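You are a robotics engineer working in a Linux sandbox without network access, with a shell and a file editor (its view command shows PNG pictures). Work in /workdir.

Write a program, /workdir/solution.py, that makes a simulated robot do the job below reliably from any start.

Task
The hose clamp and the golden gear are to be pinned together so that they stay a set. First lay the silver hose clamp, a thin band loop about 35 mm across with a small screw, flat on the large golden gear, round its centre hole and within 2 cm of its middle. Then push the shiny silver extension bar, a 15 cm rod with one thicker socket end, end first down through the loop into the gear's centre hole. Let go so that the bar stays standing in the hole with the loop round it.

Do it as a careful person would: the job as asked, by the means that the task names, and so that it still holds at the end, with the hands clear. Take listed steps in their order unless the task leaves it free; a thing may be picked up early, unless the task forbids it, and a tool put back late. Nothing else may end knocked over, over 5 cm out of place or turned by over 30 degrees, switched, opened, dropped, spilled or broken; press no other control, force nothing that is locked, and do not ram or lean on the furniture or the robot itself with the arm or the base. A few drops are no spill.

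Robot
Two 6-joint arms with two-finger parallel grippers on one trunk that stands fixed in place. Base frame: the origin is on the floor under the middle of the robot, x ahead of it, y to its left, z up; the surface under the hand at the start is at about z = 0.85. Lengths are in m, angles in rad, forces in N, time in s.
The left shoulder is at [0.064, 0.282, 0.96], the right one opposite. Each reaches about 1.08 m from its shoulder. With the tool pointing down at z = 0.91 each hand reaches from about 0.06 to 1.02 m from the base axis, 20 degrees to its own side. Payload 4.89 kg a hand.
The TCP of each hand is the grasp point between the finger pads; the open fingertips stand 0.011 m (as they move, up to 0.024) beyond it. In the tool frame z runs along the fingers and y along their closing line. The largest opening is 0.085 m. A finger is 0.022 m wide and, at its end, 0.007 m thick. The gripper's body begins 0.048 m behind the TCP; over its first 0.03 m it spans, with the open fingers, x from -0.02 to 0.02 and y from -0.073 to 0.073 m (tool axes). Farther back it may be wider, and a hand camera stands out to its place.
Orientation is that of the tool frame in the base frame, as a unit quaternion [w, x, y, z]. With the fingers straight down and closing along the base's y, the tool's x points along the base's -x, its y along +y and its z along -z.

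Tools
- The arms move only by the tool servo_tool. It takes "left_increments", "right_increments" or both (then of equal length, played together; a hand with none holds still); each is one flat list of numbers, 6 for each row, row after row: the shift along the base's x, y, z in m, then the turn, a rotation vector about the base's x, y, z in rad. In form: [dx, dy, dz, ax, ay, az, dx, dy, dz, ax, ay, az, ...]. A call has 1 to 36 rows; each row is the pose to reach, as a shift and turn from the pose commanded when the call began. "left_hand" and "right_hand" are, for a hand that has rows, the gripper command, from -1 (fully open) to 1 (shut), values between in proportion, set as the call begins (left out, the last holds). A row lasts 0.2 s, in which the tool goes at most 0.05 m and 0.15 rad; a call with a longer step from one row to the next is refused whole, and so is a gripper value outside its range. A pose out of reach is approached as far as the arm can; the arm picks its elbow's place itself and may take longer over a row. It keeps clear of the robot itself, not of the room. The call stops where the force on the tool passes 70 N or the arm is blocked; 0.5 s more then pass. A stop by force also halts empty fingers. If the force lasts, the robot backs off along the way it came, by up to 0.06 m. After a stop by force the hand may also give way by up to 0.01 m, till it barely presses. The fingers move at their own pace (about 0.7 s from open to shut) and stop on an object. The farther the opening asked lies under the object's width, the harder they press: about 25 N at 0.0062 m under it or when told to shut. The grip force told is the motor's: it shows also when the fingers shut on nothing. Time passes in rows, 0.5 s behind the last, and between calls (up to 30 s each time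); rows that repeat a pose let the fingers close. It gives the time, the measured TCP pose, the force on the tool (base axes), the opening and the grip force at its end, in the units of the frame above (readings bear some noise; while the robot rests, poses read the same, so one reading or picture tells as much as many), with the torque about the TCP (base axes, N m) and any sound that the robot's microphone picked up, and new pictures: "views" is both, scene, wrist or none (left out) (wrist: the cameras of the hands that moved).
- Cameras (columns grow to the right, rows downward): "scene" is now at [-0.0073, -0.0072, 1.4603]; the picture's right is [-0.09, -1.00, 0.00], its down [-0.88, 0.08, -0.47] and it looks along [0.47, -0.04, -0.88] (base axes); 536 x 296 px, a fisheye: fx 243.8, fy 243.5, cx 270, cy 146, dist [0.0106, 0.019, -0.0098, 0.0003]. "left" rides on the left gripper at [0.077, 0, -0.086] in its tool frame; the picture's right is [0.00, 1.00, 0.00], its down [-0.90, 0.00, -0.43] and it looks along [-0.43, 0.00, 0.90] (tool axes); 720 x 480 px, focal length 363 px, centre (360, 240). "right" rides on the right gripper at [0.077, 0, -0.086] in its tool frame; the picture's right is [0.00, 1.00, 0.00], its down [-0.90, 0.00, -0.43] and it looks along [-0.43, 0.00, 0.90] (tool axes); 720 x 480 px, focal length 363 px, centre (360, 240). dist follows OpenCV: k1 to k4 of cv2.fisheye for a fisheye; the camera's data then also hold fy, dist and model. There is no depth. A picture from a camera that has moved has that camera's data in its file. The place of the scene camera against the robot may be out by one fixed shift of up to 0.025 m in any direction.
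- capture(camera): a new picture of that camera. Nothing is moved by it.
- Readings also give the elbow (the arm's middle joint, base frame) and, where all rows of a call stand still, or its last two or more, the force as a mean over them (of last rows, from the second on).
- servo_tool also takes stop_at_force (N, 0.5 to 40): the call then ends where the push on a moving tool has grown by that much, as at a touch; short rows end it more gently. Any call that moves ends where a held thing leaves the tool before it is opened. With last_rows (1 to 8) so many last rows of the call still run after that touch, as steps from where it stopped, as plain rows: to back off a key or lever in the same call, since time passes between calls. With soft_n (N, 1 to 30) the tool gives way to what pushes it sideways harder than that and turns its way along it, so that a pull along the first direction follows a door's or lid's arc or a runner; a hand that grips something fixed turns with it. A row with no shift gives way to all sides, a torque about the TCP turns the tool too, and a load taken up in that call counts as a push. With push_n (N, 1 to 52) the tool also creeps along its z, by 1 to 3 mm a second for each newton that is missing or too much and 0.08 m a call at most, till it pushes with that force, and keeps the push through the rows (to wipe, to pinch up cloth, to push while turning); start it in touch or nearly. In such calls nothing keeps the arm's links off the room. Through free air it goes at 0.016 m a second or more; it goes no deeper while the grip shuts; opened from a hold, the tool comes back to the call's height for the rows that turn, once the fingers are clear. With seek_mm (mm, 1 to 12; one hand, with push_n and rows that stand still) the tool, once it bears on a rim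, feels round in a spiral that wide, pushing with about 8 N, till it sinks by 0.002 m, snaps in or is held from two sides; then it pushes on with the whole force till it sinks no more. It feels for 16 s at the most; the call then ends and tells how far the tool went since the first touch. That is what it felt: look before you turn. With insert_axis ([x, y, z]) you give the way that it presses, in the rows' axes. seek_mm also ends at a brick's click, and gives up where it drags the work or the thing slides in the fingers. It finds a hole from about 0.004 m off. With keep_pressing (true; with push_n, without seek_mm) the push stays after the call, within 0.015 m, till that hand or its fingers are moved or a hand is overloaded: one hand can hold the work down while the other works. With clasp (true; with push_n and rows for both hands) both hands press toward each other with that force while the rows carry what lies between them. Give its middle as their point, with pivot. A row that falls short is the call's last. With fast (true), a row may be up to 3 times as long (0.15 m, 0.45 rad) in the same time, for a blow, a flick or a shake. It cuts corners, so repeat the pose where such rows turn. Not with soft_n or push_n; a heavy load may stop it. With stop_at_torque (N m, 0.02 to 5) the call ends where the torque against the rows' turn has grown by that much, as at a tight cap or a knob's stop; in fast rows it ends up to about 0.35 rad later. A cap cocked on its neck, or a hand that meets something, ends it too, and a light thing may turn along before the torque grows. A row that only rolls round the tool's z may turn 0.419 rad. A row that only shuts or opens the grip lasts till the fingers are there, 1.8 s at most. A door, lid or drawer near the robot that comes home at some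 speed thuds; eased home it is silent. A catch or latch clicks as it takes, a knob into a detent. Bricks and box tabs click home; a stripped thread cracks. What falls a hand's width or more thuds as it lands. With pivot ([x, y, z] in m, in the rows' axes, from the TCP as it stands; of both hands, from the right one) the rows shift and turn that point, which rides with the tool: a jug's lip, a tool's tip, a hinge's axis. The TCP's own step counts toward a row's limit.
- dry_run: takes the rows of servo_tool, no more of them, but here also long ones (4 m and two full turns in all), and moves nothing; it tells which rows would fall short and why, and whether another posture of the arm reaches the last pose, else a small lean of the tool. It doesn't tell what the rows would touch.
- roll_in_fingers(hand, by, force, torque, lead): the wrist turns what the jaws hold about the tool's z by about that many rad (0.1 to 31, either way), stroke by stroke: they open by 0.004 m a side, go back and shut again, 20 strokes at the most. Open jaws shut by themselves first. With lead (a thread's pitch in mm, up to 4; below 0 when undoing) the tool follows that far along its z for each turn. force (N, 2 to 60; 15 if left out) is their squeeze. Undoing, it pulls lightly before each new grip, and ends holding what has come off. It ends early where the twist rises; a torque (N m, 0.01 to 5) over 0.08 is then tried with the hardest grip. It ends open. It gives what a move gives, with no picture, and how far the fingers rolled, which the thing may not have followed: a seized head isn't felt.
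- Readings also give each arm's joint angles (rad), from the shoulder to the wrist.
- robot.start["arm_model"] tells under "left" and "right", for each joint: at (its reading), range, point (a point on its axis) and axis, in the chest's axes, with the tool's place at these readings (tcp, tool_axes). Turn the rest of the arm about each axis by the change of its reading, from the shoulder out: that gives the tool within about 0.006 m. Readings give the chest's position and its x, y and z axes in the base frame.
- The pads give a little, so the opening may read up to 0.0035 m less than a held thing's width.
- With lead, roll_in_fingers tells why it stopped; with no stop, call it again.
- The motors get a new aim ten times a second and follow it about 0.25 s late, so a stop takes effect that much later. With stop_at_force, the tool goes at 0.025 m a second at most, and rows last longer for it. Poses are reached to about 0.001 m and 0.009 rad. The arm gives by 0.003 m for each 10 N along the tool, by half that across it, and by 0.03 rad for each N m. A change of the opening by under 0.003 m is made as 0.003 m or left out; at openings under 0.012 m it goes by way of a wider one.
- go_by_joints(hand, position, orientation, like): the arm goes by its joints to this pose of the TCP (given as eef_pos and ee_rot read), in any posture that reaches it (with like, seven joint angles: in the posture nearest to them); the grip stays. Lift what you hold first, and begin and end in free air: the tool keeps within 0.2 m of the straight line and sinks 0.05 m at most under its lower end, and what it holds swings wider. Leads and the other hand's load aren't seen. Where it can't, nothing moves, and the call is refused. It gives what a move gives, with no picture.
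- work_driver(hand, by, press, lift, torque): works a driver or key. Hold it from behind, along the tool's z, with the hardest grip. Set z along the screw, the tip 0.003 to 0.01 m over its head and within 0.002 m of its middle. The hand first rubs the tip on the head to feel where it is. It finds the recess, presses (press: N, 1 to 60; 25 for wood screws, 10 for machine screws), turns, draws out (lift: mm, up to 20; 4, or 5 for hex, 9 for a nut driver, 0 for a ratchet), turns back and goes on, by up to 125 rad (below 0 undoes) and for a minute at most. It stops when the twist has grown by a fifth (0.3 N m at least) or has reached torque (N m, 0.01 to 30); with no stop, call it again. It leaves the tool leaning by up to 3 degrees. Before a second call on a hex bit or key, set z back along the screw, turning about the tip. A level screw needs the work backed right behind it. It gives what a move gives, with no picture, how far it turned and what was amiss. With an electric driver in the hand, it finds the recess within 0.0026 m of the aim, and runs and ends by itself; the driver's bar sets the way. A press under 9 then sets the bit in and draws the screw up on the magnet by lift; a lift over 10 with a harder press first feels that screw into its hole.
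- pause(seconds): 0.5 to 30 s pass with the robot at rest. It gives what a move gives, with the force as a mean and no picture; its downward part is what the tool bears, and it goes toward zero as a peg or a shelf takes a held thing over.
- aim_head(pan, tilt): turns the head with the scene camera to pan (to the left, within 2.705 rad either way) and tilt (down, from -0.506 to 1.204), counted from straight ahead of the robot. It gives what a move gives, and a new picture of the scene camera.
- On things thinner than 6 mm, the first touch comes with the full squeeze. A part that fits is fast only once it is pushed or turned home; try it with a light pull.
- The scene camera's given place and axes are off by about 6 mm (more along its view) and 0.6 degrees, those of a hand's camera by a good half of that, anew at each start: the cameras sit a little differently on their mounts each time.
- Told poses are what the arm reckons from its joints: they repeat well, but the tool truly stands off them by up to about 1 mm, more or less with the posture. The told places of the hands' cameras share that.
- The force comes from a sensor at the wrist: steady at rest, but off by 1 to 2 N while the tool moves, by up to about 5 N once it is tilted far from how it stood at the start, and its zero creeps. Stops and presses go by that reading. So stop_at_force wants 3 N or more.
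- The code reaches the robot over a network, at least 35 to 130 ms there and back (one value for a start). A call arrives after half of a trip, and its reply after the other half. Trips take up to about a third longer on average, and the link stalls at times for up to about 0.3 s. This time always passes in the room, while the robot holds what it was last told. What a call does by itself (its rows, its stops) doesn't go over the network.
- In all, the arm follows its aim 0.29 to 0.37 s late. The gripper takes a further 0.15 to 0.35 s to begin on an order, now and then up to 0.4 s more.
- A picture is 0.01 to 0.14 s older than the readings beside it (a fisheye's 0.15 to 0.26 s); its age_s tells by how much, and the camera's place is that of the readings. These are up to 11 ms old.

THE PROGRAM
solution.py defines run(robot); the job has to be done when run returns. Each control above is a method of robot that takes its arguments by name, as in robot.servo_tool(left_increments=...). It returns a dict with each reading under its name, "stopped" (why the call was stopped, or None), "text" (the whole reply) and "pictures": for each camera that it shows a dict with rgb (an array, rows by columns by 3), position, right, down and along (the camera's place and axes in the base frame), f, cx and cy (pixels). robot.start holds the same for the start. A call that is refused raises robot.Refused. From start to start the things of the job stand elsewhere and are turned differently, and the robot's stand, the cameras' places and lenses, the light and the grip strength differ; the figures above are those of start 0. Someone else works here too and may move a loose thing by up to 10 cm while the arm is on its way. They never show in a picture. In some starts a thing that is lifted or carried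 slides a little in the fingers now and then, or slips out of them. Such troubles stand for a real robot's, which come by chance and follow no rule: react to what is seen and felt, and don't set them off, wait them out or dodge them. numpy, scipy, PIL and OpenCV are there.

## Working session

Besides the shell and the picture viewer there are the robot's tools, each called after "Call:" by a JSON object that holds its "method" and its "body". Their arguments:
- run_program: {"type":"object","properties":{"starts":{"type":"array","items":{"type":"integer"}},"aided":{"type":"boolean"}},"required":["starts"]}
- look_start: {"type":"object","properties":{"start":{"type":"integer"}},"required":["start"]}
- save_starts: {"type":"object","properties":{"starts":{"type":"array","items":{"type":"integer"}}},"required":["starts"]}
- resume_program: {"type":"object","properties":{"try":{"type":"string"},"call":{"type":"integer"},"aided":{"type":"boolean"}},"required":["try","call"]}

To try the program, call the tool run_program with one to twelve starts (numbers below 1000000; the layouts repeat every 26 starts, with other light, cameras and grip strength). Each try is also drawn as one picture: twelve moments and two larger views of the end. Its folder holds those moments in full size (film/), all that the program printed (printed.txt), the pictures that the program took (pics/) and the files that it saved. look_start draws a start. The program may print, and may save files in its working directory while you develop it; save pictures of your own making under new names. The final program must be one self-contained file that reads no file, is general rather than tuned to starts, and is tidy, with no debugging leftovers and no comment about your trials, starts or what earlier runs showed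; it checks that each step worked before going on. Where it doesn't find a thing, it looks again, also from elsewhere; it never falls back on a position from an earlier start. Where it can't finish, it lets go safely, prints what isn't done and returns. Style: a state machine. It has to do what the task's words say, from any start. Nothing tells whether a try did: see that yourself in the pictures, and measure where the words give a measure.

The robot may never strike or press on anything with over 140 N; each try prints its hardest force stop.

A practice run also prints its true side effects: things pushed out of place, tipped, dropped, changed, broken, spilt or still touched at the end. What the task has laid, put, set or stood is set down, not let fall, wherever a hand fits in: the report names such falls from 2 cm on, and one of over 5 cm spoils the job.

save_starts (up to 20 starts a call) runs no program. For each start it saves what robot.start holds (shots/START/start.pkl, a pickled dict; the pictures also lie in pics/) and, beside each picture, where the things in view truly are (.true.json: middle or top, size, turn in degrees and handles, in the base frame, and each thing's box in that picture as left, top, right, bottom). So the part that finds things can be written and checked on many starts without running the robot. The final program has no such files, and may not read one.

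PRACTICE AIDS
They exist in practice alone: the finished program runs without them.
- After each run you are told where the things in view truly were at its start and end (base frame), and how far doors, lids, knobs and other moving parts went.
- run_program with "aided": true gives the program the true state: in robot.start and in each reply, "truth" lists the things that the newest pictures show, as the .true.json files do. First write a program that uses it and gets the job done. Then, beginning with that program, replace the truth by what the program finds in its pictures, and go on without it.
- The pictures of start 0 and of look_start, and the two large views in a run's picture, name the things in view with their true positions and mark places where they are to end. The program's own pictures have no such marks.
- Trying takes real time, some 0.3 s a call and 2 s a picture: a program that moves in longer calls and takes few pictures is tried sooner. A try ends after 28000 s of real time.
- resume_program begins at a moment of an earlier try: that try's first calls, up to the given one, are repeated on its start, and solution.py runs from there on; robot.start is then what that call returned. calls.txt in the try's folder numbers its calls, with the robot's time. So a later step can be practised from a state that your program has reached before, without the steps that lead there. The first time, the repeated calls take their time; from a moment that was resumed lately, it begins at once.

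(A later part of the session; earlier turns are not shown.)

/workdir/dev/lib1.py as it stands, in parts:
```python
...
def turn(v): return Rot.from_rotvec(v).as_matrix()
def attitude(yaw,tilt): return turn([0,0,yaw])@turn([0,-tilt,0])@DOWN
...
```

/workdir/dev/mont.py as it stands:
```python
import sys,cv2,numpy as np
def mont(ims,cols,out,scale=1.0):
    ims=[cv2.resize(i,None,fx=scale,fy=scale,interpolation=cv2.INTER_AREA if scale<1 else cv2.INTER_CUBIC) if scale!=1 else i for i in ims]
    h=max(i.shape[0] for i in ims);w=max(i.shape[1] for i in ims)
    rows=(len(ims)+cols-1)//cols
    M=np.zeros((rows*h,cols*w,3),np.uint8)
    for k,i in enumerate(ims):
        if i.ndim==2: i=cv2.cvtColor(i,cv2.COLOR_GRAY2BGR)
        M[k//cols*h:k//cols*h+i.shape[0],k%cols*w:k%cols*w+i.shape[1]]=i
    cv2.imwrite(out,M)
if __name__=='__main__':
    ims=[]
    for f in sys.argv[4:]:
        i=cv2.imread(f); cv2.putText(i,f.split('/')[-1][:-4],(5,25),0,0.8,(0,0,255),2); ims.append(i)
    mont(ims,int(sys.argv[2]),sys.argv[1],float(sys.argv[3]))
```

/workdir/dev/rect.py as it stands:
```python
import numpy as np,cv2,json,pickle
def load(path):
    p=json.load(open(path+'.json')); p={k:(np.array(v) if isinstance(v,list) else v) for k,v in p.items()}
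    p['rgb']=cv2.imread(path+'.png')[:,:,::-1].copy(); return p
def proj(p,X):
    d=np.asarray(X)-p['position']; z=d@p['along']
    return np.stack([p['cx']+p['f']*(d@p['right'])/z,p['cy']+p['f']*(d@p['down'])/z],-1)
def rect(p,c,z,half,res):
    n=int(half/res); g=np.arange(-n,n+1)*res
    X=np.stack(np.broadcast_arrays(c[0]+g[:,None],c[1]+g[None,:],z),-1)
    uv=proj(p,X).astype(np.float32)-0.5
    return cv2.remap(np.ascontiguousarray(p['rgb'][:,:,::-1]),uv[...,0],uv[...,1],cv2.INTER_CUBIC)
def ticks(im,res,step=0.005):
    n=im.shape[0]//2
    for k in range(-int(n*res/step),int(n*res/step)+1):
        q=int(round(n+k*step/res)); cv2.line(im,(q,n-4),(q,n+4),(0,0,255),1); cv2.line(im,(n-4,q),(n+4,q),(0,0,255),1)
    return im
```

Call:
{"method": "run_program", "body": {"starts": [0], "aided": true}}

```text
start 0: the program ran to its end; ended at 83 s after 61 calls; force stops 0; side effects: extension bar is still touched; picture: runs/004_start0/film.png
truly, at the start (base frame, m): 35 mm hose clamp middle [0.568, -0.075, 0.854], turned -85.0 degrees; golden primary gear middle [0.545, 0.067, 0.86], turned 151.0 degrees; extension bar middle [0.656, 0.009, 0.859], turned -89.0 degrees; M10 x 105 head bolt middle [0.904, -0.076, 0.86], turned -129.0 degrees; black wire connector middle [0.903, -0.057, 0.858], turned -141.0 degrees; M10 x 105 head bolt middle [0.922, -0.209, 0.86], turned -77.0 degrees; M10 x 105 head bolt middle [0.929, -0.163, 0.86], turned -77.0 degrees; M6 x 22 flange bolt middle [0.94, -0.123, 0.857], turned -153.0 degrees; M6 x 51 flange bolt middle [0.944, -0.159, 0.857], turned -63.0 degrees; M5 x 15 flange bolt middle [0.946, -0.238, 0.857], turned -178.0 degrees
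truly, at the end (base frame, m): 35 mm hose clamp middle [0.545, 0.063, 0.875], turned -85.0 degrees; golden primary gear middle [0.545, 0.067, 0.86], turned 151.0 degrees; extension bar middle [0.545, 0.068, 0.962], turned 147.0 degrees; black wire connector middle [0.903, -0.057, 0.858], turned -141.0 degrees; M10 x 105 head bolt middle [0.904, -0.076, 0.86], turned -129.0 degrees; brass cable eye middle [0.954, 0.098, 0.87], turned 107.0 degrees; thin black lead middle [0.958, 0.114, 0.857]; thin signal wire middle [0.956, -0.031, 0.869]
y gear', [0.545, 0.067, 0.86], 151.0, 0, [0.85, 0.871]), ('extension bar', [0.657, 0.009, 0.859], -89.0, 1, [0.85, 0.869])]
tip [ 0.05468086 -0.00064168  0.06027448]
right t 69.3 to [0.6567 0.0046 0.9268] -1.55 -0.61 err mm [-0.1  0.  -0. ] rot [ 0.003 -0.001  0.   ] F [1.1, -1.9, 0.0] M [0.13, 0.12, 0.14] open 0.0112 24.9 [0.241, 0.55, 0.0, 1.597, 2.302, 0.976, 1.843]
    bar1 [('35 mm hose clamp', [0.545, 0.063, 0.875], -85.0, 0, [0.871, 0.879]), ('golden primary gear', [0.545, 0.067, 0.86], 151.0, 0, [0.85, 0.871]), ('extension bar', [0.657, 0.009, 0.909], -89.0, 1, [0.9, 0.918])]
right t 70.7 to [0.6566 0.0046 0.9868] -1.55 -0.61 err mm [-0.4 -0.2  0.1] rot [0.001 0.    0.   ] F [0.8, -2.0, -0.5] M [0.19, 0.1, 0.1] open 0.0112 25.0 [0.241, 0.48, 0.0, 1.532, 2.168, 0.976, 1.843]
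right t 77.2 to [0.5318 0.0547 0.9904] 0.79 0.96 err mm [ 0.8  0.1 -0.5] rot [-0.001 -0.003  0.003] F [0.5, -2.5, -0.5] M [0.23, 0.12, 0.35] open 0.0112 24.5 [0.499, 0.367, 0.0, 2.114, 3.421, 1.335, -0.173]
    bar2 [('35 mm hose clamp', [0.545, 0.063, 0.875], -85.0, 0, [0.871, 0.879]), ('golden primary gear', [0.545, 0.067, 0.86], 151.0, 0, [0.85, 0.871]), ('extension bar', [0.545, 0.067, 0.986], 169.0, 90, [0.91, 1.061])]
left t 80.0 to [0.4768 0.1349 1.0195] -0.78 0.45 err mm [ 0.3 -0.   0.1] rot [0.003 0.002 0.003] F [-0.2, 1.4, 1.0] M [-0.12, 0.05, -0.05] open 0.0853 0.0 [0.213, -0.145, 0.0, 2.192, 2.433, 1.337, -0.522]
    side [('35 mm hose clamp', [0.545, 0.063, 0.875], -85.0, 0, [0.871, 0.879]), ('golden primary gear', [0.545, 0.067, 0.86], 151.0, 0, [0.85, 0.871]), ('extension bar', [0.545, 0.067, 0.986], 169.0, 90, [0.91, 1.061])]
right t 81.2 to [0.5318 0.0547 0.9664] 0.79 0.96 err mm [-0.8 -0.5  0.2] rot [ 0.006 -0.003 -0.005] F [0.3, -2.4, -0.3] M [0.21, 0.13, 0.32] open 0.0112 24.9 [0.501, 0.419, 0.0, 2.131, 3.496, 1.34, -0.161]
right t 82.3 to [0.5318 0.0547 0.9664] 0.79 0.96 err mm [0.6 0.4 0.2] rot [-0.004 -0.001  0.002] F [0.0, -2.4, -0.7] M [0.23, 0.07, 0.3] open 0.0112 25.2 [0.501, 0.417, 0.0, 2.124, 3.48, 1.337, -0.171]
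    bar3 [('35 mm hose clamp', [0.545, 0.063, 0.875], -85.0, 0, [0.871, 0.879]), ('golden primary gear', [0.545, 0.067, 0.86], 151.0, 0, [0.85, 0.871]), ('extension bar', [0.545, 0.068, 0.962], 146.0, 90, [0.887, 1.037])]
    side3 [('35 mm hose clamp', [0.545, 0.063, 0.875], -85.0, 0, [0.871, 0.879]), ('golden primary gear', [0.545, 0.067, 0.86], 151.0, 0, [0.85, 0.871]), ('extension bar', [0.545, 0.068, 0.962], 146.0, 90, [0.887, 1.037])]
```

```bash
cd /workdir; grep -v "^    " runs/004_start0/printed.txt | cut -c1-175; cat > dev/logm.py <<'E'
import sys,pickle,cv2; sys.path.insert(0,'/workdir/dev')
from mont import mont
L=pickle.load(open(sys.argv[1],'rb'))
idx=eval(sys.argv[4]) if len(sys.argv)>4 else range(len(L))
ims=[]
for k in idx:
    i=L[k]['rgb'][:,:,::-1].copy(); cv2.putText(i,f"{k} {L[k].get('tag','')} {L[k]['side']}",(5,25),0,0.8,(0,0,255),2); ims.append(i)
mont(ims,int(sys.argv[2]),'/tmp/a.png',float(sys.argv[3]))
E
python3 dev/logm.py runs/004_start0/log.pkl 3 0.8 "[7,8,10,11,13,14,15,16,17,18,19,20,21,22,23]"
```

```text
right t 2.5 to [ 0.45 -0.45  1.12] 0.0 0.0 err mm [-0.3 -0.2  0.1] rot [0.002 0.    0.   ] F [0.9, 0.9, -0.1] M [-0.12, 0.12, 0.01] open 0.0853 0.0 [-0.428, -0.298, 0.0, 1.878
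left t 4.0 to [0.5  0.25 1.12] 0.0 0.0 err mm [-0.1  0.3 -0.2] rot [ 0.    -0.002  0.   ] F [-0.7, 0.4, 0.5] M [-0.05, -0.08, 0.0] open 0.0853 0.1 [0.08, -0.094, 0.0, 1.719, 1
left t 6.5 to [0.5883 0.0354 0.9386] -0.63 -0.25 err mm [-0.2 -0.8 -0.3] rot [ 0.002  0.003 -0.   ] F [0.1, 0.6, 0.0] M [-0.1, 0.02, 0.02] open 0.0853 0.0 [0.442, 0.576, 0.0, 
left t 9.8 to [0.5878 0.0945 0.953 ] 0.57 0 err mm [0.2 0.7 0.6] rot [ 0.002 -0.001  0.001] F [-0.3, 0.2, 0.0] M [-0.02, -0.06, -0.01] open 0.0853 0.1 [0.335, 0.358, 0.0, 1.64
left t 15.6 to [0.5441 0.0634 0.9384] -1.83 0.0 err mm [ 0.2 -0.2 -0.1] rot [ 0.003 -0.     0.   ] F [0.4, 1.4, 0.9] M [-0.18, 0.06, 0.01] open 0.0853 0.1 [0.412, 0.333, 0.0, 
left t 18.8 to [0.5346 0.0746 0.9911] -0.63 0.5 err mm [0.1 0.1 0.2] rot [-0.005  0.003  0.003] F [-1.2, 0.9, 0.9] M [-0.06, -0.08, -0.01] open 0.0853 0.1 [0.339, 0.099, 0.0, 
left t 20.4 to [0.4909 0.1064 0.9487] -0.63 0.8 err mm [-0.4 -0.2  0.3] rot [-0.    -0.006 -0.001] F [-1.2, 1.3, 2.8] M [0.06, 0.13, -0.02] open 0.0853 0.1 [0.248, 0.131, 0.0,
left t 23.3 to [0.5175 0.087  1.0556] -0.63 -0.25 err mm [-0.   0.3  0.1] rot [ 0.003  0.002 -0.004] F [-0.7, 0.5, -0.1] M [-0.07, -0.09, 0.0] open 0.0853 0.2 [0.414, 0.302, 0
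left t 25.9 to [ 0.5724 -0.1255  0.9162] -1.48 0 err mm [-0.5 -0.4 -0.5] rot [ 0.    -0.003  0.003] F [-1.0, 0.8, 0.1] M [-0.12, -0.11, 0.02] open 0.0853 0.1 [0.637, 0.681, 0.
left t 27.4 to [ 0.5677 -0.0717  0.91  ] -1.48 0 err mm [ 0.8  0.  -0.1] rot [-0.002  0.007 -0.004] F [0.0, 0.2, 0.3] M [-0.03, -0.02, 0.01] open 0.0553 0.1 [0.576, 0.593, 0.0
left t 28.8 to [ 0.5677 -0.0717  0.875 ] -1.48 0 err mm [-0.4  0.2 -0.1] rot [-0.001 -0.001  0.003] F [0.2, 0.5, 0.8] M [-0.06, 0.03, 0.03] open 0.0553 0.0 [0.579, 0.627, 0.0,
left t 30.7 to [ 0.5673 -0.0715  0.8749] -1.48 0 err mm [0. 0. 0.] rot [-0.001 -0.001 -0.001] F [0.0, 0.9, 0.8] M [-0.13, 0.0, 0.02] open 0.034 25.0 [0.579, 0.627, 0.0, 1.443,
left t 32.4 to [ 0.5677 -0.0717  0.915 ] -1.48 0 err mm [0.2 0.1 0. ] rot [ 0.007  0.005 -0.001] F [-0.3, 0.2, -0.5] M [-0.03, -0.04, -0.01] open 0.034 24.4 [0.579, 0.588, 0.0
left t 34.4 to [0.545 0.067 0.915] -1.48 0 err mm [ 0.2  0.2 -0.2] rot [-0.006 -0.003 -0.001] F [-0.7, 0.7, 0.2] M [-0.08, -0.13, 0.01] open 0.034 24.5 [0.403, 0.354, 0.0, 1.7
left t 35.5 to [0.545 0.067 0.905] -1.48 0 err mm [-0.7 -0.2  0.6] rot [ 0.006  0.003 -0.001] F [-0.3, -0.5, 1.1] M [0.06, -0.04, 0.03] open 0.034 24.7 [0.407, 0.37, 0.0, 1.76
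STOP stopped in row 7 (left hand): the force on the tool changed by as much as was asked; the commanded pose now lies on the row's line, as far along as the tool got
left t 37.6 to [0.545 0.067 0.88 ] -1.48 0 err mm [-0.3  0.  15.9] rot [-0.005 -0.006 -0.001] F [-0.9, 1.2, 1.5] M [-0.17, -0.13, 0.03] open 0.034 24.7 [0.403, 0.379, 0.0, 1.7
left t 39.5 to [0.5447 0.067  0.8959] -1.48 0 err mm [ 0.3 -0.1  0.2] rot [0.003 0.    0.007] F [-0.2, 0.9, 1.2] M [-0.11, -0.02, 0.01] open 0.0505 0.0 [0.405, 0.382, 0.0, 1.7
left t 40.9 to [0.545  0.0669 0.9561] -1.48 0 err mm [ 0.1 -0.1 -0.3] rot [ 0.003  0.    -0.001] F [-0.9, 0.5, -0.2] M [-0.06, -0.12, 0.01] open 0.0505 0.0 [0.405, 0.312, 0.0,
left t 42.6 to [0.5451 0.0668 0.9558] -1.48 0 err mm [ 0.1  0.1 -0.1] rot [-0.004  0.001 -0.001] F [-0.7, 0.6, 0.7] M [-0.08, -0.09, 0.01] open 0.0853 0.0 [0.401, 0.311, 0.0, 
left t 45.2 to [0.5883 0.0354 0.9386] -0.63 -0.25 err mm [-0.1 -0.1  0.1] rot [ 0.001  0.001 -0.   ] F [-1.2, 0.4, 0.8] M [-0.09, -0.2, 0.0] open 0.0853 0.2 [0.442, 0.574, 0.0
left t 47.6 to [0.5346 0.0746 0.9911] -0.63 0.5 err mm [-0.1  0.1  0.5] rot [-0.002  0.001 -0.001] F [-0.2, 1.1, 0.7] M [-0.08, 0.02, -0.05] open 0.0853 0.1 [0.339, 0.098, 0.0
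left t 49.2 to [0.4909 0.1064 0.9487] -0.63 0.8 err mm [-0.  -0.2 -0.7] rot [0.001 0.    0.   ] F [-1.4, 1.3, 2.2] M [0.04, 0.08, 0.0] open 0.0853 0.0 [0.248, 0.133, 0.0, 2.45
left t 52.3 to [0.45 0.45 1.12] 0 0 err mm [-0.8  0.4  0.3] rot [ 0.002 -0.002  0.   ] F [0.2, 0.5, 0.8] M [-0.07, 0.03, 0.01] open 0.0853 0.1 [-0.428, -0.3, 0.0, 1.881, 1.583
right t 56.0 to [ 0.657  -0.0484  0.9338] -1.55 -0.3 err mm [-0.2  1.1 -0.2] rot [-0.002  0.003 -0.001] F [0.9, -0.3, 0.2] M [0.04, 0.12, 0.06] open 0.0853 0.1 [0.265, 0.506, 
right t 58.2 to [0.6561 0.0041 0.9172] -1.55 -0.61 err mm [ 0.  -1.2  0.1] rot [ 0.003 -0.001  0.   ] F [1.3, -2.2, 1.1] M [0.18, 0.16, 0.15] open 0.0352 0.0 [0.239, 0.559, 0.
STOP stopped in row 4 (right hand): the force on the tool changed by as much as was asked; the commanded pose now lies on the row's line, as far along as the tool got
right t 64.6 to [0.6561 0.0041 0.8672] -1.55 -0.61 err mm [0.6 0.7 8. ] rot [0.004 0.    0.   ] F [0.6, -1.8, 1.7] M [0.15, 0.09, 0.13] open 0.0352 0.2 [0.241, 0.621, 0.0, 1.6
right t 65.7 to [0.6567 0.0048 0.8772] -1.55 -0.61 err mm [-0.1 -0.2 -0.5] rot [-0.008  0.     0.   ] F [1.5, -2.1, 0.7] M [0.2, 0.17, 0.16] open 0.0352 0.0 [0.244, 0.618, 0.0
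right t 67.6 to [0.6566 0.0046 0.8767] -1.55 -0.61 err mm [0.1 0.  0.1] rot [ 0.003 -0.001  0.   ] F [1.2, -2.0, 1.6] M [0.18, 0.09, 0.11] open 0.0112 24.5 [0.241, 0.618, 0.0,
tip [ 0.05468086 -0.00064168  0.06027448]
right t 69.3 to [0.6567 0.0046 0.9268] -1.55 -0.61 err mm [-0.1  0.  -0. ] rot [ 0.003 -0.001  0.   ] F [1.1, -1.9, 0.0] M [0.13, 0.12, 0.14] open 0.0112 24.9 [0.241, 0.55, 0.
right t 70.7 to [0.6566 0.0046 0.9868] -1.55 -0.61 err mm [-0.4 -0.2  0.1] rot [0.001 0.    0.   ] F [0.8, -2.0, -0.5] M [0.19, 0.1, 0.1] open 0.0112 25.0 [0.241, 0.48, 0.0, 1
right t 77.2 to [0.5318 0.0547 0.9904] 0.79 0.96 err mm [ 0.8  0.1 -0.5] rot [-0.001 -0.003  0.003] F [0.5, -2.5, -0.5] M [0.23, 0.12, 0.35] open 0.0112 24.5 [0.499, 0.367, 0.
left t 80.0 to [0.4768 0.1349 1.0195] -0.78 0.45 err mm [ 0.3 -0.   0.1] rot [0.003 0.002 0.003] F [-0.2, 1.4, 1.0] M [-0.12, 0.05, -0.05] open 0.0853 0.0 [0.213, -0.145, 0.0,
right t 81.2 to [0.5318 0.0547 0.9664] 0.79 0.96 err mm [-0.8 -0.5  0.2] rot [ 0.006 -0.003 -0.005] F [0.3, -2.4, -0.3] M [0.21, 0.13, 0.32] open 0.0112 24.9 [0.501, 0.419, 0.
right t 82.3 to [0.5318 0.0547 0.9664] 0.79 0.96 err mm [0.6 0.4 0.2] rot [-0.004 -0.001  0.002] F [0.0, -2.4, -0.7] M [0.23, 0.07, 0.3] open 0.0112 25.2 [0.501, 0.417, 0.0, 2
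```

View /tmp/a.png

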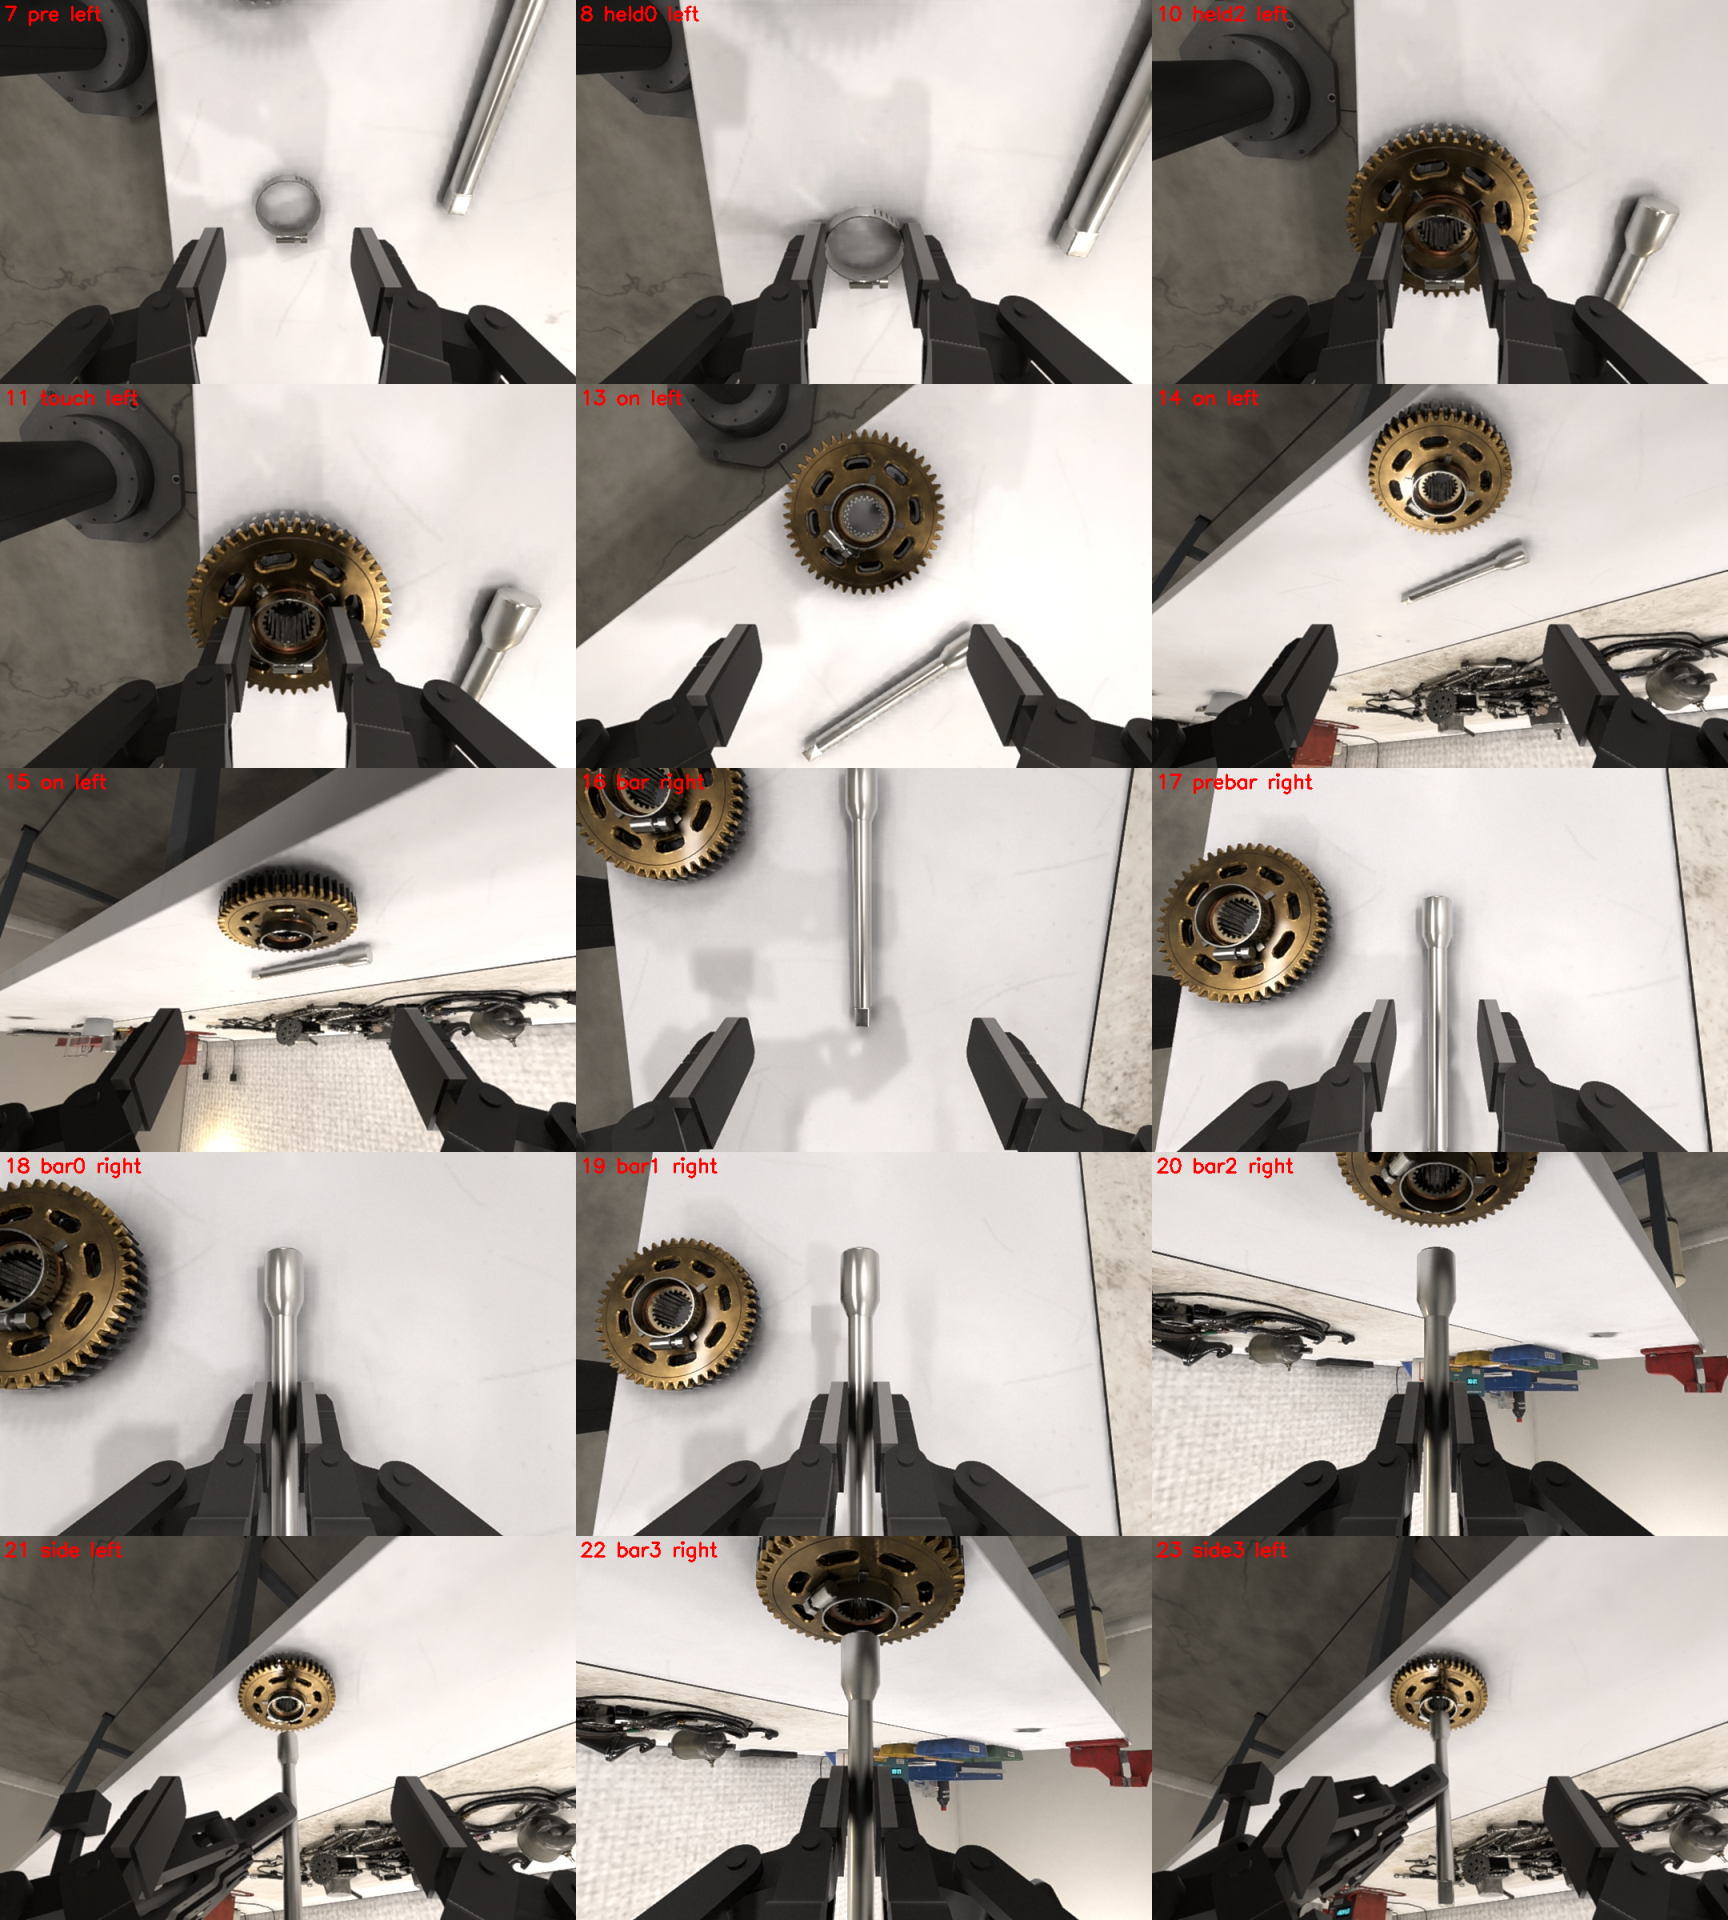

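```bash
cd /workdir; cat dev/lib1.py > solution.py; cat >> solution.py <<'E'
def run(robot):
    print(list(robot.start.keys()))
    def st(r):
        q=r['right_ee_rot']; R=Rot.from_quat([q[1],q[2],q[3],q[0]]).as_matrix(); return np.array(r['right_eef_pos']),R
    tip=np.array([ 0.05468086, 0, 0.06027448]); g=np.array([0.545,0.067,0.871])
    def show(t,r):
        p,R=st(r); print(t,r['clock'],'tcp',((p-g)*1000).round(1),'tip',((p+R@tip-g)*1000).round(1),r['right_wrist_force'],r['right_moment'],r['right_joint angles'],(r['stopped'] or '')[:20])
    def mv(d,n=1,hold=1,**k):
        rows=[np.r_[np.array(d)*(i+1)/n,0,0,0] for i in range(n)]; rows+=[rows[-1]]*hold
        return robot.servo_tool(right_increments=[float(v) for v in np.ravel(rows)],**k)
    show('s',robot.start); show('p',robot.pause(seconds=1)); show('p',robot.pause(seconds=1))
    for d in ([0,0,0],[0.0005,0,0],[0.0005,0,0],[-0.0005,0,0],[-0.0005,0,0],[0,0.0005,0],[0,-0.0005,0],[0,0,0.01],[0,0,-0.01]):
        show(str(d),mv(d)); show('   p',robot.pause(seconds=1))
    cur=np.zeros(3)
    for off in ([0,0],[1,0],[2,0],[3,0],[-1,0],[-2,0],[-3,0],[0,1],[0,2],[0,3],[0,-1],[0,-2],[0,-3]):
        o=np.r_[off,0]*0.001
        r=mv(o-cur,hold=3); cur=o; z0=r['right_eef_pos'][2]; show('off %s'%off,r)
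        r=mv([0,0,-0.024],n=12,stop_at_force=3); show('   down',r)
        r=mv([0,0,z0-r['right_eef_pos'][2]],n=6)
    print(r['text'])
    r=robot.capture(camera='right'); print([t for t in r['truth'] if t['name'] in('35 mm hose clamp','golden primary gear','extension bar')])
E
```

```text
(no output)
```

Call:
{"method": "resume_program", "body": {"try": "004_start0", "call": 61, "aided": true}}

```text
start 0: the program ran to its end; ended at 199 s after 60 calls; force stops 0; side effects: extension bar is still touched; picture: runs/005_start0/film.png
truly, at the start (base frame, m): 35 mm hose clamp middle [0.568, -0.075, 0.854], turned -85.0 degrees; golden primary gear middle [0.545, 0.067, 0.86], turned 151.0 degrees; extension bar middle [0.656, 0.009, 0.859], turned -89.0 degrees; M10 x 105 head bolt middle [0.904, -0.076, 0.86], turned -129.0 degrees; black wire connector middle [0.903, -0.057, 0.858], turned -141.0 degrees; M10 x 105 head bolt middle [0.922, -0.209, 0.86], turned -77.0 degrees; M10 x 105 head bolt middle [0.929, -0.163, 0.86], turned -77.0 degrees; M6 x 22 flange bolt middle [0.94, -0.123, 0.857], turned -153.0 degrees; M6 x 51 flange bolt middle [0.944, -0.159, 0.857], turned -63.0 degrees; M5 x 15 flange bolt middle [0.946, -0.238, 0.857], turned -178.0 degrees
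truly, at the end (base frame, m): 35 mm hose clamp middle [0.545, 0.063, 0.875], turned -85.0 degrees; golden primary gear middle [0.545, 0.067, 0.86], turned 151.0 degrees; extension bar middle [0.545, 0.065, 0.962], turned 4.0 degrees; black wire connector middle [0.903, -0.057, 0.858], turned -141.0 degrees; M10 x 105 head bolt middle [0.904, -0.076, 0.86], turned -129.0 degrees; brass cable eye middle [0.954, 0.098, 0.87], turned 107.0 degrees; thin signal wire middle [0.956, -0.031, 0.869]; thin black lead middle [0.958, 0.114, 0.857]
41, 1.339, -0.169] 
off [0, 3] 173.3 tcp [-12.5  -9.3  96. ] tip [-0.4  3.3 16.5] [0.9, -2.5, -0.9] [0.27, 0.12, 0.37] [0.504, 0.417, 0.0, 2.117, 3.468, 1.337, -0.166] 
   down 176.0 tcp [-12.3  -9.2  79.5] tip [-0.   3.5  0.1] [0.9, -2.6, 1.7] [0.22, 0.15, 0.39] [0.504, 0.456, 0.0, 2.124, 3.515, 1.337, -0.166] stopped in row 10 (r
off [0, -1] 179.7 tcp [-12.6 -12.8  95.8] tip [-0.5 -0.2 16.3] [0.4, -2.0, -0.6] [0.21, 0.14, 0.29] [0.497, 0.412, 0.0, 2.126, 3.47, 1.332, -0.169] 
   down 183.0 tcp [-12.6 -13.1  72. ] tip [-0.3 -0.4 -7.4] [0.6, -2.1, 0.5] [0.1, 0.22, 0.34] [0.497, 0.468, 0.0, 2.135, 3.538, 1.332, -0.169] 
off [0, -2] 186.6 tcp [-12.4 -13.9  95.6] tip [-0.3 -1.3 16.1] [0.4, -2.6, -0.6] [0.23, 0.12, 0.33] [0.496, 0.412, 0.0, 2.128, 3.471, 1.33, -0.171] 
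   down 190.0 tcp [-12.3 -14.   71.3] tip [-0.2 -1.2 -8.2] [0.7, -2.3, -0.1] [0.22, 0.2, 0.39] [0.496, 0.469, 0.0, 2.136, 3.538, 1.33, -0.171] 
off [0, -3] 193.6 tcp [-12.5 -14.7  95.9] tip [-0.4 -2.1 16.4] [0.5, -2.5, -0.3] [0.22, 0.15, 0.35] [0.494, 0.41, 0.0, 2.129, 3.471, 1.33, -0.171] 
   down 196.4 tcp [-12.6 -15.   79.3] tip [-0.5 -2.4 -0.2] [0.8, -2.0, 1.2] [0.18, 0.13, 0.34] [0.494, 0.449, 0.0, 2.136, 3.52, 1.328, -0.173] stopped in row 11 (r
clock: 198.5
left_eef_pos: [0.4773, 0.135, 1.0195]
left_ee_rot: [0.205, 0.371, 0.902, -0.085]
left_wrist_force: [-0.8, 2.1, 1.0]
left_moment: [-0.19, -0.02, -0.05]
left_opening: 0.0853
left_gripper_force: 0.2
left_joint angles: [0.213, -0.145, 0.0, 2.194, 2.433, 1.335, -0.522]
left_elbow: [-0.001, 0.426, 1.3808]
right_eef_pos: [0.5325, 0.0522, 0.9669]
right_ee_rot: [0.423, -0.341, 0.821, 0.178]
right_wrist_force: [0.6, -2.0, -0.3]
right_moment: [0.16, 0.14, 0.32]
right_opening: 0.0112
right_gripper_force: 25.1
right_joint angles: [0.494, 0.41, 0.0, 2.129, 3.471, 1.328, -0.173]
right_elbow: [0.206, -0.3332, 1.3499]
right joints allow a turn about the tool's z of: [3.142, -2.793]
chest position: [-0.0001, 0.0001, 0.9598]
chest axes: [[1.0, 0.0, 0.0], [0.0, 1.0, 0.0], [0.0, 0.0, 1.0]]
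head pan, tilt: [-0.091, 1.079]
[{'name': '35 mm hose clamp', 'centre': [0.545, 0.063, 0.875], 'size': [0.041, 0.034, 0.008], 'yaw': -85.0, 'tilt': 0, 'foot_top_z': [0.871, 0.879]}, {'name': 'golden primary gear', 'centre': [0.545, 0.067, 0.86], 'size': [0.093, 0.09, 0.021], 'yaw': 151.0, 'tilt': 0, 'foot_top_z': [0.85, 0.871]}, {'name': 'extension bar', 'centre': [0.545, 0.065, 0.962], 'size': [0.15, 0.018, 0.019], 'yaw': 4.0, 'tilt': 90, 'foot_top_z': [0.887, 1.037]}]
```

```bash
cd /workdir; ls runs; cat $(ls -d runs/* | tail -1)/printed.txt | cut -c1-200 | head -56
```

```text
003_start0
004_start0
005_start0
['stopped', 'text', 'clock', 'left_eef_pos', 'left_ee_rot', 'left_wrist_force', 'left_moment', 'left_opening', 'left_gripper_force', 'left_joint angles', 'left_elbow', 'right_eef_pos', 'right_ee_rot',
s 82.6 tcp [-12.7 -12.   95.9] tip [ 0.   0.5 16.5] [0.4, -2.7, -0.3] [0.22, 0.14, 0.36] [0.501, 0.417, 0.0, 2.124, 3.48, 1.337, -0.171] 
p 84.2 tcp [-12.7 -11.9  95.8] tip [ 0.   0.6 16.4] [0.2, -2.3, -0.7] [0.23, 0.08, 0.31] [0.501, 0.417, 0.0, 2.124, 3.48, 1.337, -0.171] 
p 85.8 tcp [-12.7 -11.9  95.8] tip [ 0.   0.6 16.4] [0.3, -2.6, -0.6] [0.24, 0.11, 0.35] [0.501, 0.417, 0.0, 2.124, 3.48, 1.337, -0.171] 
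[0, 0, 0] 86.9 tcp [-12.7 -11.9  95.8] tip [ 0.   0.6 16.4] [0.1, -2.4, -0.5] [0.2, 0.1, 0.31] [0.501, 0.417, 0.0, 2.124, 3.48, 1.337, -0.171] 
   p 88.5 tcp [-12.7 -11.9  95.8] tip [ 0.   0.6 16.4] [0.1, -2.7, -0.5] [0.24, 0.09, 0.34] [0.501, 0.417, 0.0, 2.124, 3.48, 1.337, -0.171] 
[0.0005, 0, 0] 89.6 tcp [-12.7 -11.9  95.8] tip [ 0.   0.6 16.4] [0.1, -2.5, -0.7] [0.24, 0.08, 0.32] [0.501, 0.417, 0.0, 2.124, 3.48, 1.337, -0.171] 
   p 91.2 tcp [-12.7 -11.9  95.8] tip [ 0.   0.6 16.4] [0.1, -2.3, -0.6] [0.21, 0.08, 0.31] [0.501, 0.417, 0.0, 2.124, 3.48, 1.337, -0.171] 
[0.0005, 0, 0] 92.4 tcp [-11.6 -12.1  95.2] tip [ 1.1  0.4 15.8] [0.2, -2.6, -0.1] [0.2, 0.13, 0.36] [0.499, 0.419, 0.0, 2.122, 3.48, 1.335, -0.173] 
   p 94.0 tcp [-11.6 -12.1  95.2] tip [ 1.1  0.4 15.8] [-0.2, -2.6, 0.0] [0.19, 0.11, 0.32] [0.499, 0.419, 0.0, 2.122, 3.48, 1.335, -0.173] 
[-0.0005, 0, 0] 95.1 tcp [-12.4 -12.   95.7] tip [ 0.3  0.5 16.3] [0.3, -2.0, 0.0] [0.14, 0.16, 0.31] [0.501, 0.417, 0.0, 2.124, 3.478, 1.337, -0.173] 
   p 96.7 tcp [-12.4 -12.1  95.7] tip [ 0.3  0.4 16.3] [0.2, -2.2, 0.0] [0.16, 0.15, 0.32] [0.501, 0.417, 0.0, 2.124, 3.478, 1.337, -0.173] 
[-0.0005, 0, 0] 97.8 tcp [-12.4 -12.1  95.7] tip [ 0.3  0.4 16.3] [0.4, -2.3, 0.1] [0.16, 0.17, 0.34] [0.501, 0.417, 0.0, 2.124, 3.478, 1.337, -0.173] 
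   p 99.4 tcp [-12.4 -12.1  95.7] tip [ 0.3  0.4 16.3] [0.6, -2.2, -0.2] [0.18, 0.16, 0.35] [0.501, 0.417, 0.0, 2.124, 3.478, 1.337, -0.173] 
[0, 0.0005, 0] 100.5 tcp [-12.4 -12.1  95.7] tip [ 0.3  0.4 16.3] [0.4, -1.9, -0.4] [0.17, 0.13, 0.31] [0.501, 0.417, 0.0, 2.124, 3.478, 1.337, -0.173] 
   p 102.2 tcp [-12.4 -12.1  95.7] tip [ 0.3  0.4 16.3] [0.2, -2.0, -0.2] [0.16, 0.12, 0.3] [0.501, 0.417, 0.0, 2.124, 3.478, 1.337, -0.173] 
[0, -0.0005, 0] 103.3 tcp [-12.4 -12.1  95.7] tip [ 0.3  0.4 16.3] [0.4, -1.9, -0.1] [0.14, 0.15, 0.31] [0.501, 0.417, 0.0, 2.124, 3.478, 1.337, -0.173] 
   p 104.9 tcp [-12.4 -12.1  95.7] tip [ 0.3  0.4 16.3] [0.4, -1.9, -0.2] [0.14, 0.14, 0.3] [0.501, 0.417, 0.0, 2.124, 3.478, 1.337, -0.173] 
[0, 0, 0.01] 106.0 tcp [-13.4 -11.5 105.8] tip [-0.7  1.  26.4] [-0.4, -2.5, -0.9] [0.27, 0.02, 0.26] [0.501, 0.393, 0.0, 2.121, 3.452, 1.337, -0.171] 
   p 107.6 tcp [-13.4 -11.5 105.8] tip [-0.7  1.  26.4] [0.0, -2.2, -1.0] [0.27, 0.03, 0.27] [0.501, 0.393, 0.0, 2.121, 3.452, 1.337, -0.171] 
[0, 0, -0.01] 108.7 tcp [-13.3 -11.7  95.1] tip [-0.6  0.8 15.7] [0.5, -3.0, -0.4] [0.27, 0.14, 0.42] [0.501, 0.417, 0.0, 2.126, 3.482, 1.337, -0.171] 
   p 110.3 tcp [-13.3 -11.7  95.2] tip [-0.6  0.8 15.8] [0.8, -2.8, -0.7] [0.27, 0.14, 0.42] [0.501, 0.417, 0.0, 2.126, 3.48, 1.337, -0.171] 
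off [0, 0] 111.8 tcp [-13.3 -11.7  95.1] tip [-0.6  0.8 15.7] [0.7, -2.6, -0.6] [0.25, 0.14, 0.4] [0.501, 0.417, 0.0, 2.126, 3.48, 1.337, -0.171] 
   down 115.2 tcp [-12.7 -12.5  71.4] tip [ 0.  0. -8.] [0.4, -2.2, 0.3] [0.13, 0.18, 0.32] [0.499, 0.473, 0.0, 2.135, 3.547, 1.337, -0.173] 
off [1, 0] 118.8 tcp [-11.4 -12.4  95.2] tip [ 1.3  0.1 15.8] [0.2, -2.3, -0.4] [0.2, 0.11, 0.31] [0.499, 0.419, 0.0, 2.124, 3.48, 1.335, -0.173] 
   down 122.2 tcp [-12.  -11.8  71. ] tip [ 0.7  0.7 -8.4] [0.2, -2.1, 0.2] [0.14, 0.17, 0.3] [0.499, 0.475, 0.0, 2.133, 3.545, 1.337, -0.173] 
off [2, 0] 125.8 tcp [-10.6 -11.8  96.1] tip [ 2.1  0.7 16.7] [0.2, -2.1, -0.1] [0.17, 0.16, 0.3] [0.499, 0.419, 0.0, 2.121, 3.477, 1.335, -0.173] 
   down 129.1 tcp [-10.7 -12.3  71.5] tip [ 1.9  0.1 -7.9] [0.0, -2.6, 0.0] [0.2, 0.18, 0.35] [0.497, 0.473, 0.0, 2.131, 3.54, 1.333, -0.173] 
off [3, 0] 132.8 tcp [ -9.2 -12.1  96.2] tip [ 3.3  0.5 16.8] [0.7, -2.4, -1.1] [0.28, 0.12, 0.35] [0.496, 0.417, 0.0, 2.119, 3.471, 1.333, -0.173] 
   down 135.6 tcp [-10.3 -11.9  78.5] tip [ 2.2  0.7 -0.9] [0.7, -2.3, -0.8] [0.25, 0.13, 0.34] [0.497, 0.457, 0.0, 2.126, 3.52, 1.333, -0.173] stopped in row 11 (r
off [-1, 0] 139.3 tcp [-14.  -12.6  96.2] tip [-1.5 -0.  16.8] [0.5, -2.4, -0.5] [0.23, 0.12, 0.35] [0.501, 0.414, 0.0, 2.128, 3.477, 1.335, -0.171] 
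   down 142.6 tcp [-13.3 -12.   71.8] tip [-0.8  0.6 -7.6] [0.4, -2.4, 0.3] [0.15, 0.19, 0.35] [0.501, 0.469, 0.0, 2.135, 3.541, 1.337, -0.171] 
off [-2, 0] 146.2 tcp [-14.7 -11.8  96.4] tip [-2.2  0.8 17. ] [0.2, -1.7, -0.7] [0.2, 0.09, 0.27] [0.503, 0.412, 0.0, 2.128, 3.477, 1.339, -0.169] 
   down 149.1 tcp [-14.5 -12.2  79.3] tip [-1.8  0.4 -0.1] [0.5, -2.3, 1.2] [0.21, 0.1, 0.33] [0.503, 0.452, 0.0, 2.136, 3.526, 1.337, -0.169] stopped in row 11 (r
off [-3, 0] 152.7 tcp [-15.6 -11.7  96.1] tip [-3.1  0.9 16.7] [0.9, -2.9, -0.3] [0.25, 0.17, 0.42] [0.503, 0.412, 0.0, 2.129, 3.478, 1.339, -0.169] 
   down 155.6 tcp [-15.4 -11.7  79.3] tip [-2.7  0.9 -0.1] [0.6, -3.0, 0.9] [0.21, 0.15, 0.36] [0.504, 0.452, 0.0, 2.138, 3.531, 1.339, -0.169] stopped in row 11 (r
off [0, 1] 159.4 tcp [-12.2 -10.9  96. ] tip [ 0.6  1.8 16.6] [-0.5, -2.0, -0.4] [0.19, 0.06, 0.22] [0.501, 0.417, 0.0, 2.122, 3.478, 1.337, -0.171] 
   down 162.7 tcp [-12.9 -11.   71.8] tip [-0.1  1.7 -7.6] [1.0, -2.7, -0.5] [0.25, 0.17, 0.43] [0.503, 0.475, 0.0, 2.133, 3.547, 1.337, -0.169] 
off [0, 2] 166.3 tcp [-12.6  -9.7  96.1] tip [ 0.2  3.  16.7] [0.5, -2.6, 0.4] [0.17, 0.22, 0.37] [0.504, 0.419, 0.0, 2.121, 3.48, 1.339, -0.169] 
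   down 169.7 tcp [-12.5 -10.3  72.5] tip [ 0.2  2.3 -6.9] [0.6, -2.6, -0.1] [0.18, 0.18, 0.35] [0.503, 0.473, 0.0, 2.129, 3.541, 1.339, -0.169] 
off [0, 3] 173.3 tcp [-12.5  -9.3  96. ] tip [-0.4  3.3 16.5] [0.9, -2.5, -0.9] [0.27, 0.12, 0.37] [0.504, 0.417, 0.0, 2.117, 3.468, 1.337, -0.166] 
   down 176.0 tcp [-12.3  -9.2  79.5] tip [-0.   3.5  0.1] [0.9, -2.6, 1.7] [0.22, 0.15, 0.39] [0.504, 0.456, 0.0, 2.124, 3.515, 1.337, -0.166] stopped in row 10 (r
off [0, -1] 179.7 tcp [-12.6 -12.8  95.8] tip [-0.5 -0.2 16.3] [0.4, -2.0, -0.6] [0.21, 0.14, 0.29] [0.497, 0.412, 0.0, 2.126, 3.47, 1.332, -0.169] 
   down 183.0 tcp [-12.6 -13.1  72. ] tip [-0.3 -0.4 -7.4] [0.6, -2.1, 0.5] [0.1, 0.22, 0.34] [0.497, 0.468, 0.0, 2.135, 3.538, 1.332, -0.169] 
off [0, -2] 186.6 tcp [-12.4 -13.9  95.6] tip [-0.3 -1.3 16.1] [0.4, -2.6, -0.6] [0.23, 0.12, 0.33] [0.496, 0.412, 0.0, 2.128, 3.471, 1.33, -0.171] 
   down 190.0 tcp [-12.3 -14.   71.3] tip [-0.2 -1.2 -8.2] [0.7, -2.3, -0.1] [0.22, 0.2, 0.39] [0.496, 0.469, 0.0, 2.136, 3.538, 1.33, -0.171] 
off [0, -3] 193.6 tcp [-12.5 -14.7  95.9] tip [-0.4 -2.1 16.4] [0.5, -2.5, -0.3] [0.22, 0.15, 0.35] [0.494, 0.41, 0.0, 2.129, 3.471, 1.33, -0.171] 
   down 196.4 tcp [-12.6 -15.   79.3] tip [-0.5 -2.4 -0.2] [0.8, -2.0, 1.2] [0.18, 0.13, 0.34] [0.494, 0.449, 0.0, 2.136, 3.52, 1.328, -0.173] stopped in row 11 (r
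clock: 198.5
left_eef_pos: [0.4773, 0.135, 1.0195]
left_ee_rot: [0.205, 0.371, 0.902, -0.085]
left_wrist_force: [-0.8, 2.1, 1.0]
left_moment: [-0.19, -0.02, -0.05]
left_opening: 0.0853
left_gripper_force: 0.2
left_joint angles: [0.213, -0.145, 0.0, 2.194, 2.433, 1.335, -0.522]
```

```bash
cd /workdir; cat > dev/kin.py <<'E'
import numpy as np,pickle,time
from scipy.spatial.transform import Rotation as Rot
from lib1 import *
class Kin:
    def __init__(s,start,side):
        m=start['arm_model'][side]
        s.use=[i for i,(lo,hi) in enumerate(m['range']) if hi>lo]
        A=np.array(start['chest axes']).T; o=np.array(start['chest position'])
        s.at=np.array(m['at'])[s.use]; s.range=np.array(m['range'])[s.use]
        s.point=np.array(m['point'])[s.use]@A.T+o; s.axis=np.array(m['axis'])[s.use]@A.T
        s.tcp=A@m['tcp']+o; s.R=A@np.array(m['tool_axes']).T
    def fk(s,q):
        R=np.eye(3);t=np.zeros(3);P=[];A=[]
        for p,a,T in zip(s.point,s.axis,turn(s.axis*(q-s.at)[:,None])):
            P.append(R@p+t);A.append(R@a)
            t=t+R@(p-T@p);R=R@T
        return R@s.tcp+t,R@s.R,np.array(P),np.array(A)
    def ik(s,q,p,R):
        for _ in range(25):
            x,X,P,A=s.fk(q)
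            e=np.r_[p-x,Rot.from_matrix(R@X.T).as_rotvec()]
            if np.abs(e).max()<5e-4: return q
            J=np.vstack([np.cross(A,x-P).T,A.T])
            d=J.T@np.linalg.solve(J@J.T+1e-5*np.eye(6),e)
            q=q+d*min(1,0.3/np.abs(d).max())
        return None
    def solve(s,p,yaw,tilt):
        q=s.at; x=s.tcp
        mid=np.array([0.5,s.point[0][1]*0.5,1.0])
        for t in np.linspace(0.25,1,4):
            q=s.ik(q,mid,attitude(yaw*t,tilt*t))
            if q is None: return None
        return s.ik(q,p,attitude(yaw,tilt))
if __name__=='__main__':
    st=pickle.load(open('/workdir/shots/0/start.pkl','rb'))
    K={k:Kin(st,k) for k in('left','right')}
    print(K['right'].range)
    for (x,y) in [(0.55,-0.2),(0.65,-0.2),(0.72,-0.3),(0.77,-0.14),(0.77,-0.08),(0.66,0.01),(0.68,-0.46),(0.8,0.05)]:
      for side in ('right','left'):
        k=K[side]; az=np.arctan2(y-k.point[0][1],x-k.point[0][0]); s=''
        for d in np.arange(-190,191,5):
            best='.'
            for th,ch in((40,'4'),(35,'5'),(30,'3'),(25,'2'),(0,'0')):
                yaw=az+np.radians(d); R=attitude(yaw,-np.radians(th))
                q=k.solve(np.array([x,y,0.90])-R@[-0.011,0,0.024],yaw,-np.radians(th))
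                if q is not None and (q>k.range[:,0]+0.05).all() and (q<k.range[:,1]-0.05).all() and q[2]>0.35: best=ch;break
            s+=best
        print(x,y,side[0],s)
E
cd dev; time python3 kin.py
```

```text
[[-2.96706  2.96706]
 [-1.65806  1.95477]
 [ 0.03491  2.86234]
 [-1.15192  4.76475]
 [-2.96706  2.96706]
 [-3.05433  3.05433]]
0.55 -0.2 r .444444444444444444444444444444444444444444444444444444444444444444444.......
0.55 -0.2 l ......444444444444444444444532220000000000000022335444444444444444444444444..
0.65 -0.2 r .3444444444444444444444444444444444444444444444444444444444444444444444......
0.65 -0.2 l ......444444444444444452000000000000000000000000000000344444444444444444444..
0.72 -0.3 r ..444444444444444444444444444444444444444444444444444444444444444444444......
0.72 -0.3 l ......44444444.................................................444444444442..
0.77 -0.14 r ..444444444444444444444444445333222222222222333544444444444444444444444......
0.77 -0.14 l ......4444444444444.......................................44444444444444444..
0.77 -0.08 r ..444444444444444444444444533222000000000000022335444444444444444444444......
0.77 -0.08 l ......444444444444444400000000000000000000000000000000034444444444444444444..
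0.66 0.01 r ..444444444444444444444444444455533333333335554444444444444444444444444......
0.66 0.01 l ......444444444444444444444444445555333333555544444444444444444444444444444..
0.68 -0.46 r .5444444444444444444444444444444444444444444444444444444444444444444444......
0.68 -0.46 l .............................................................................
0.8 0.05 r ..444444444444444444400000000000000000000000000000000002444444444444444......
0.8 0.05 l ......444444444444444444532000000000000000000000000235444444444444444444444..
real	0m12.953s
user	0m13.017s
sys	0m0.032s
```

```bash
cd /workdir; cat > /tmp/t.py <<'E'
import sys; sys.path.insert(0,'dev')
from rect import *; from mont import mont
L=pickle.load(open('runs/004_start0/log.pkl','rb'))
ims=[]
for k in (0,3,4,13,14,22):
    im=rect(L[k],(0.545,0.067),0.871,0.055,0.0002)
    ims.append(ticks(im,0.0002))
mont(ims,3,'/tmp/a.png')
p=L[0]
from scipy.optimize import minimize
def polar(p,c,rs,n=720,z=0.871):
    a=np.arange(n)*2*np.pi/n
    X=np.stack(np.broadcast_arrays(c[0]+rs[:,None]*np.cos(a),c[1]+rs[:,None]*np.sin(a),z),-1)
    uv=proj(p,X).astype(np.float32)-0.5
    return cv2.remap(p['rgb'].astype(np.float32),uv[...,0],uv[...,1],cv2.INTER_LINEAR)
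P=polar(p,(0.545,0.067),np.arange(0.042,0.046,0.0005)).mean(2).mean(0)
F=np.abs(np.fft.rfft(P)); print(np.argsort(-F[20:100])[:4]+20)
E
python3 /tmp/t.py
```

```text
[47 46 49 48]
```

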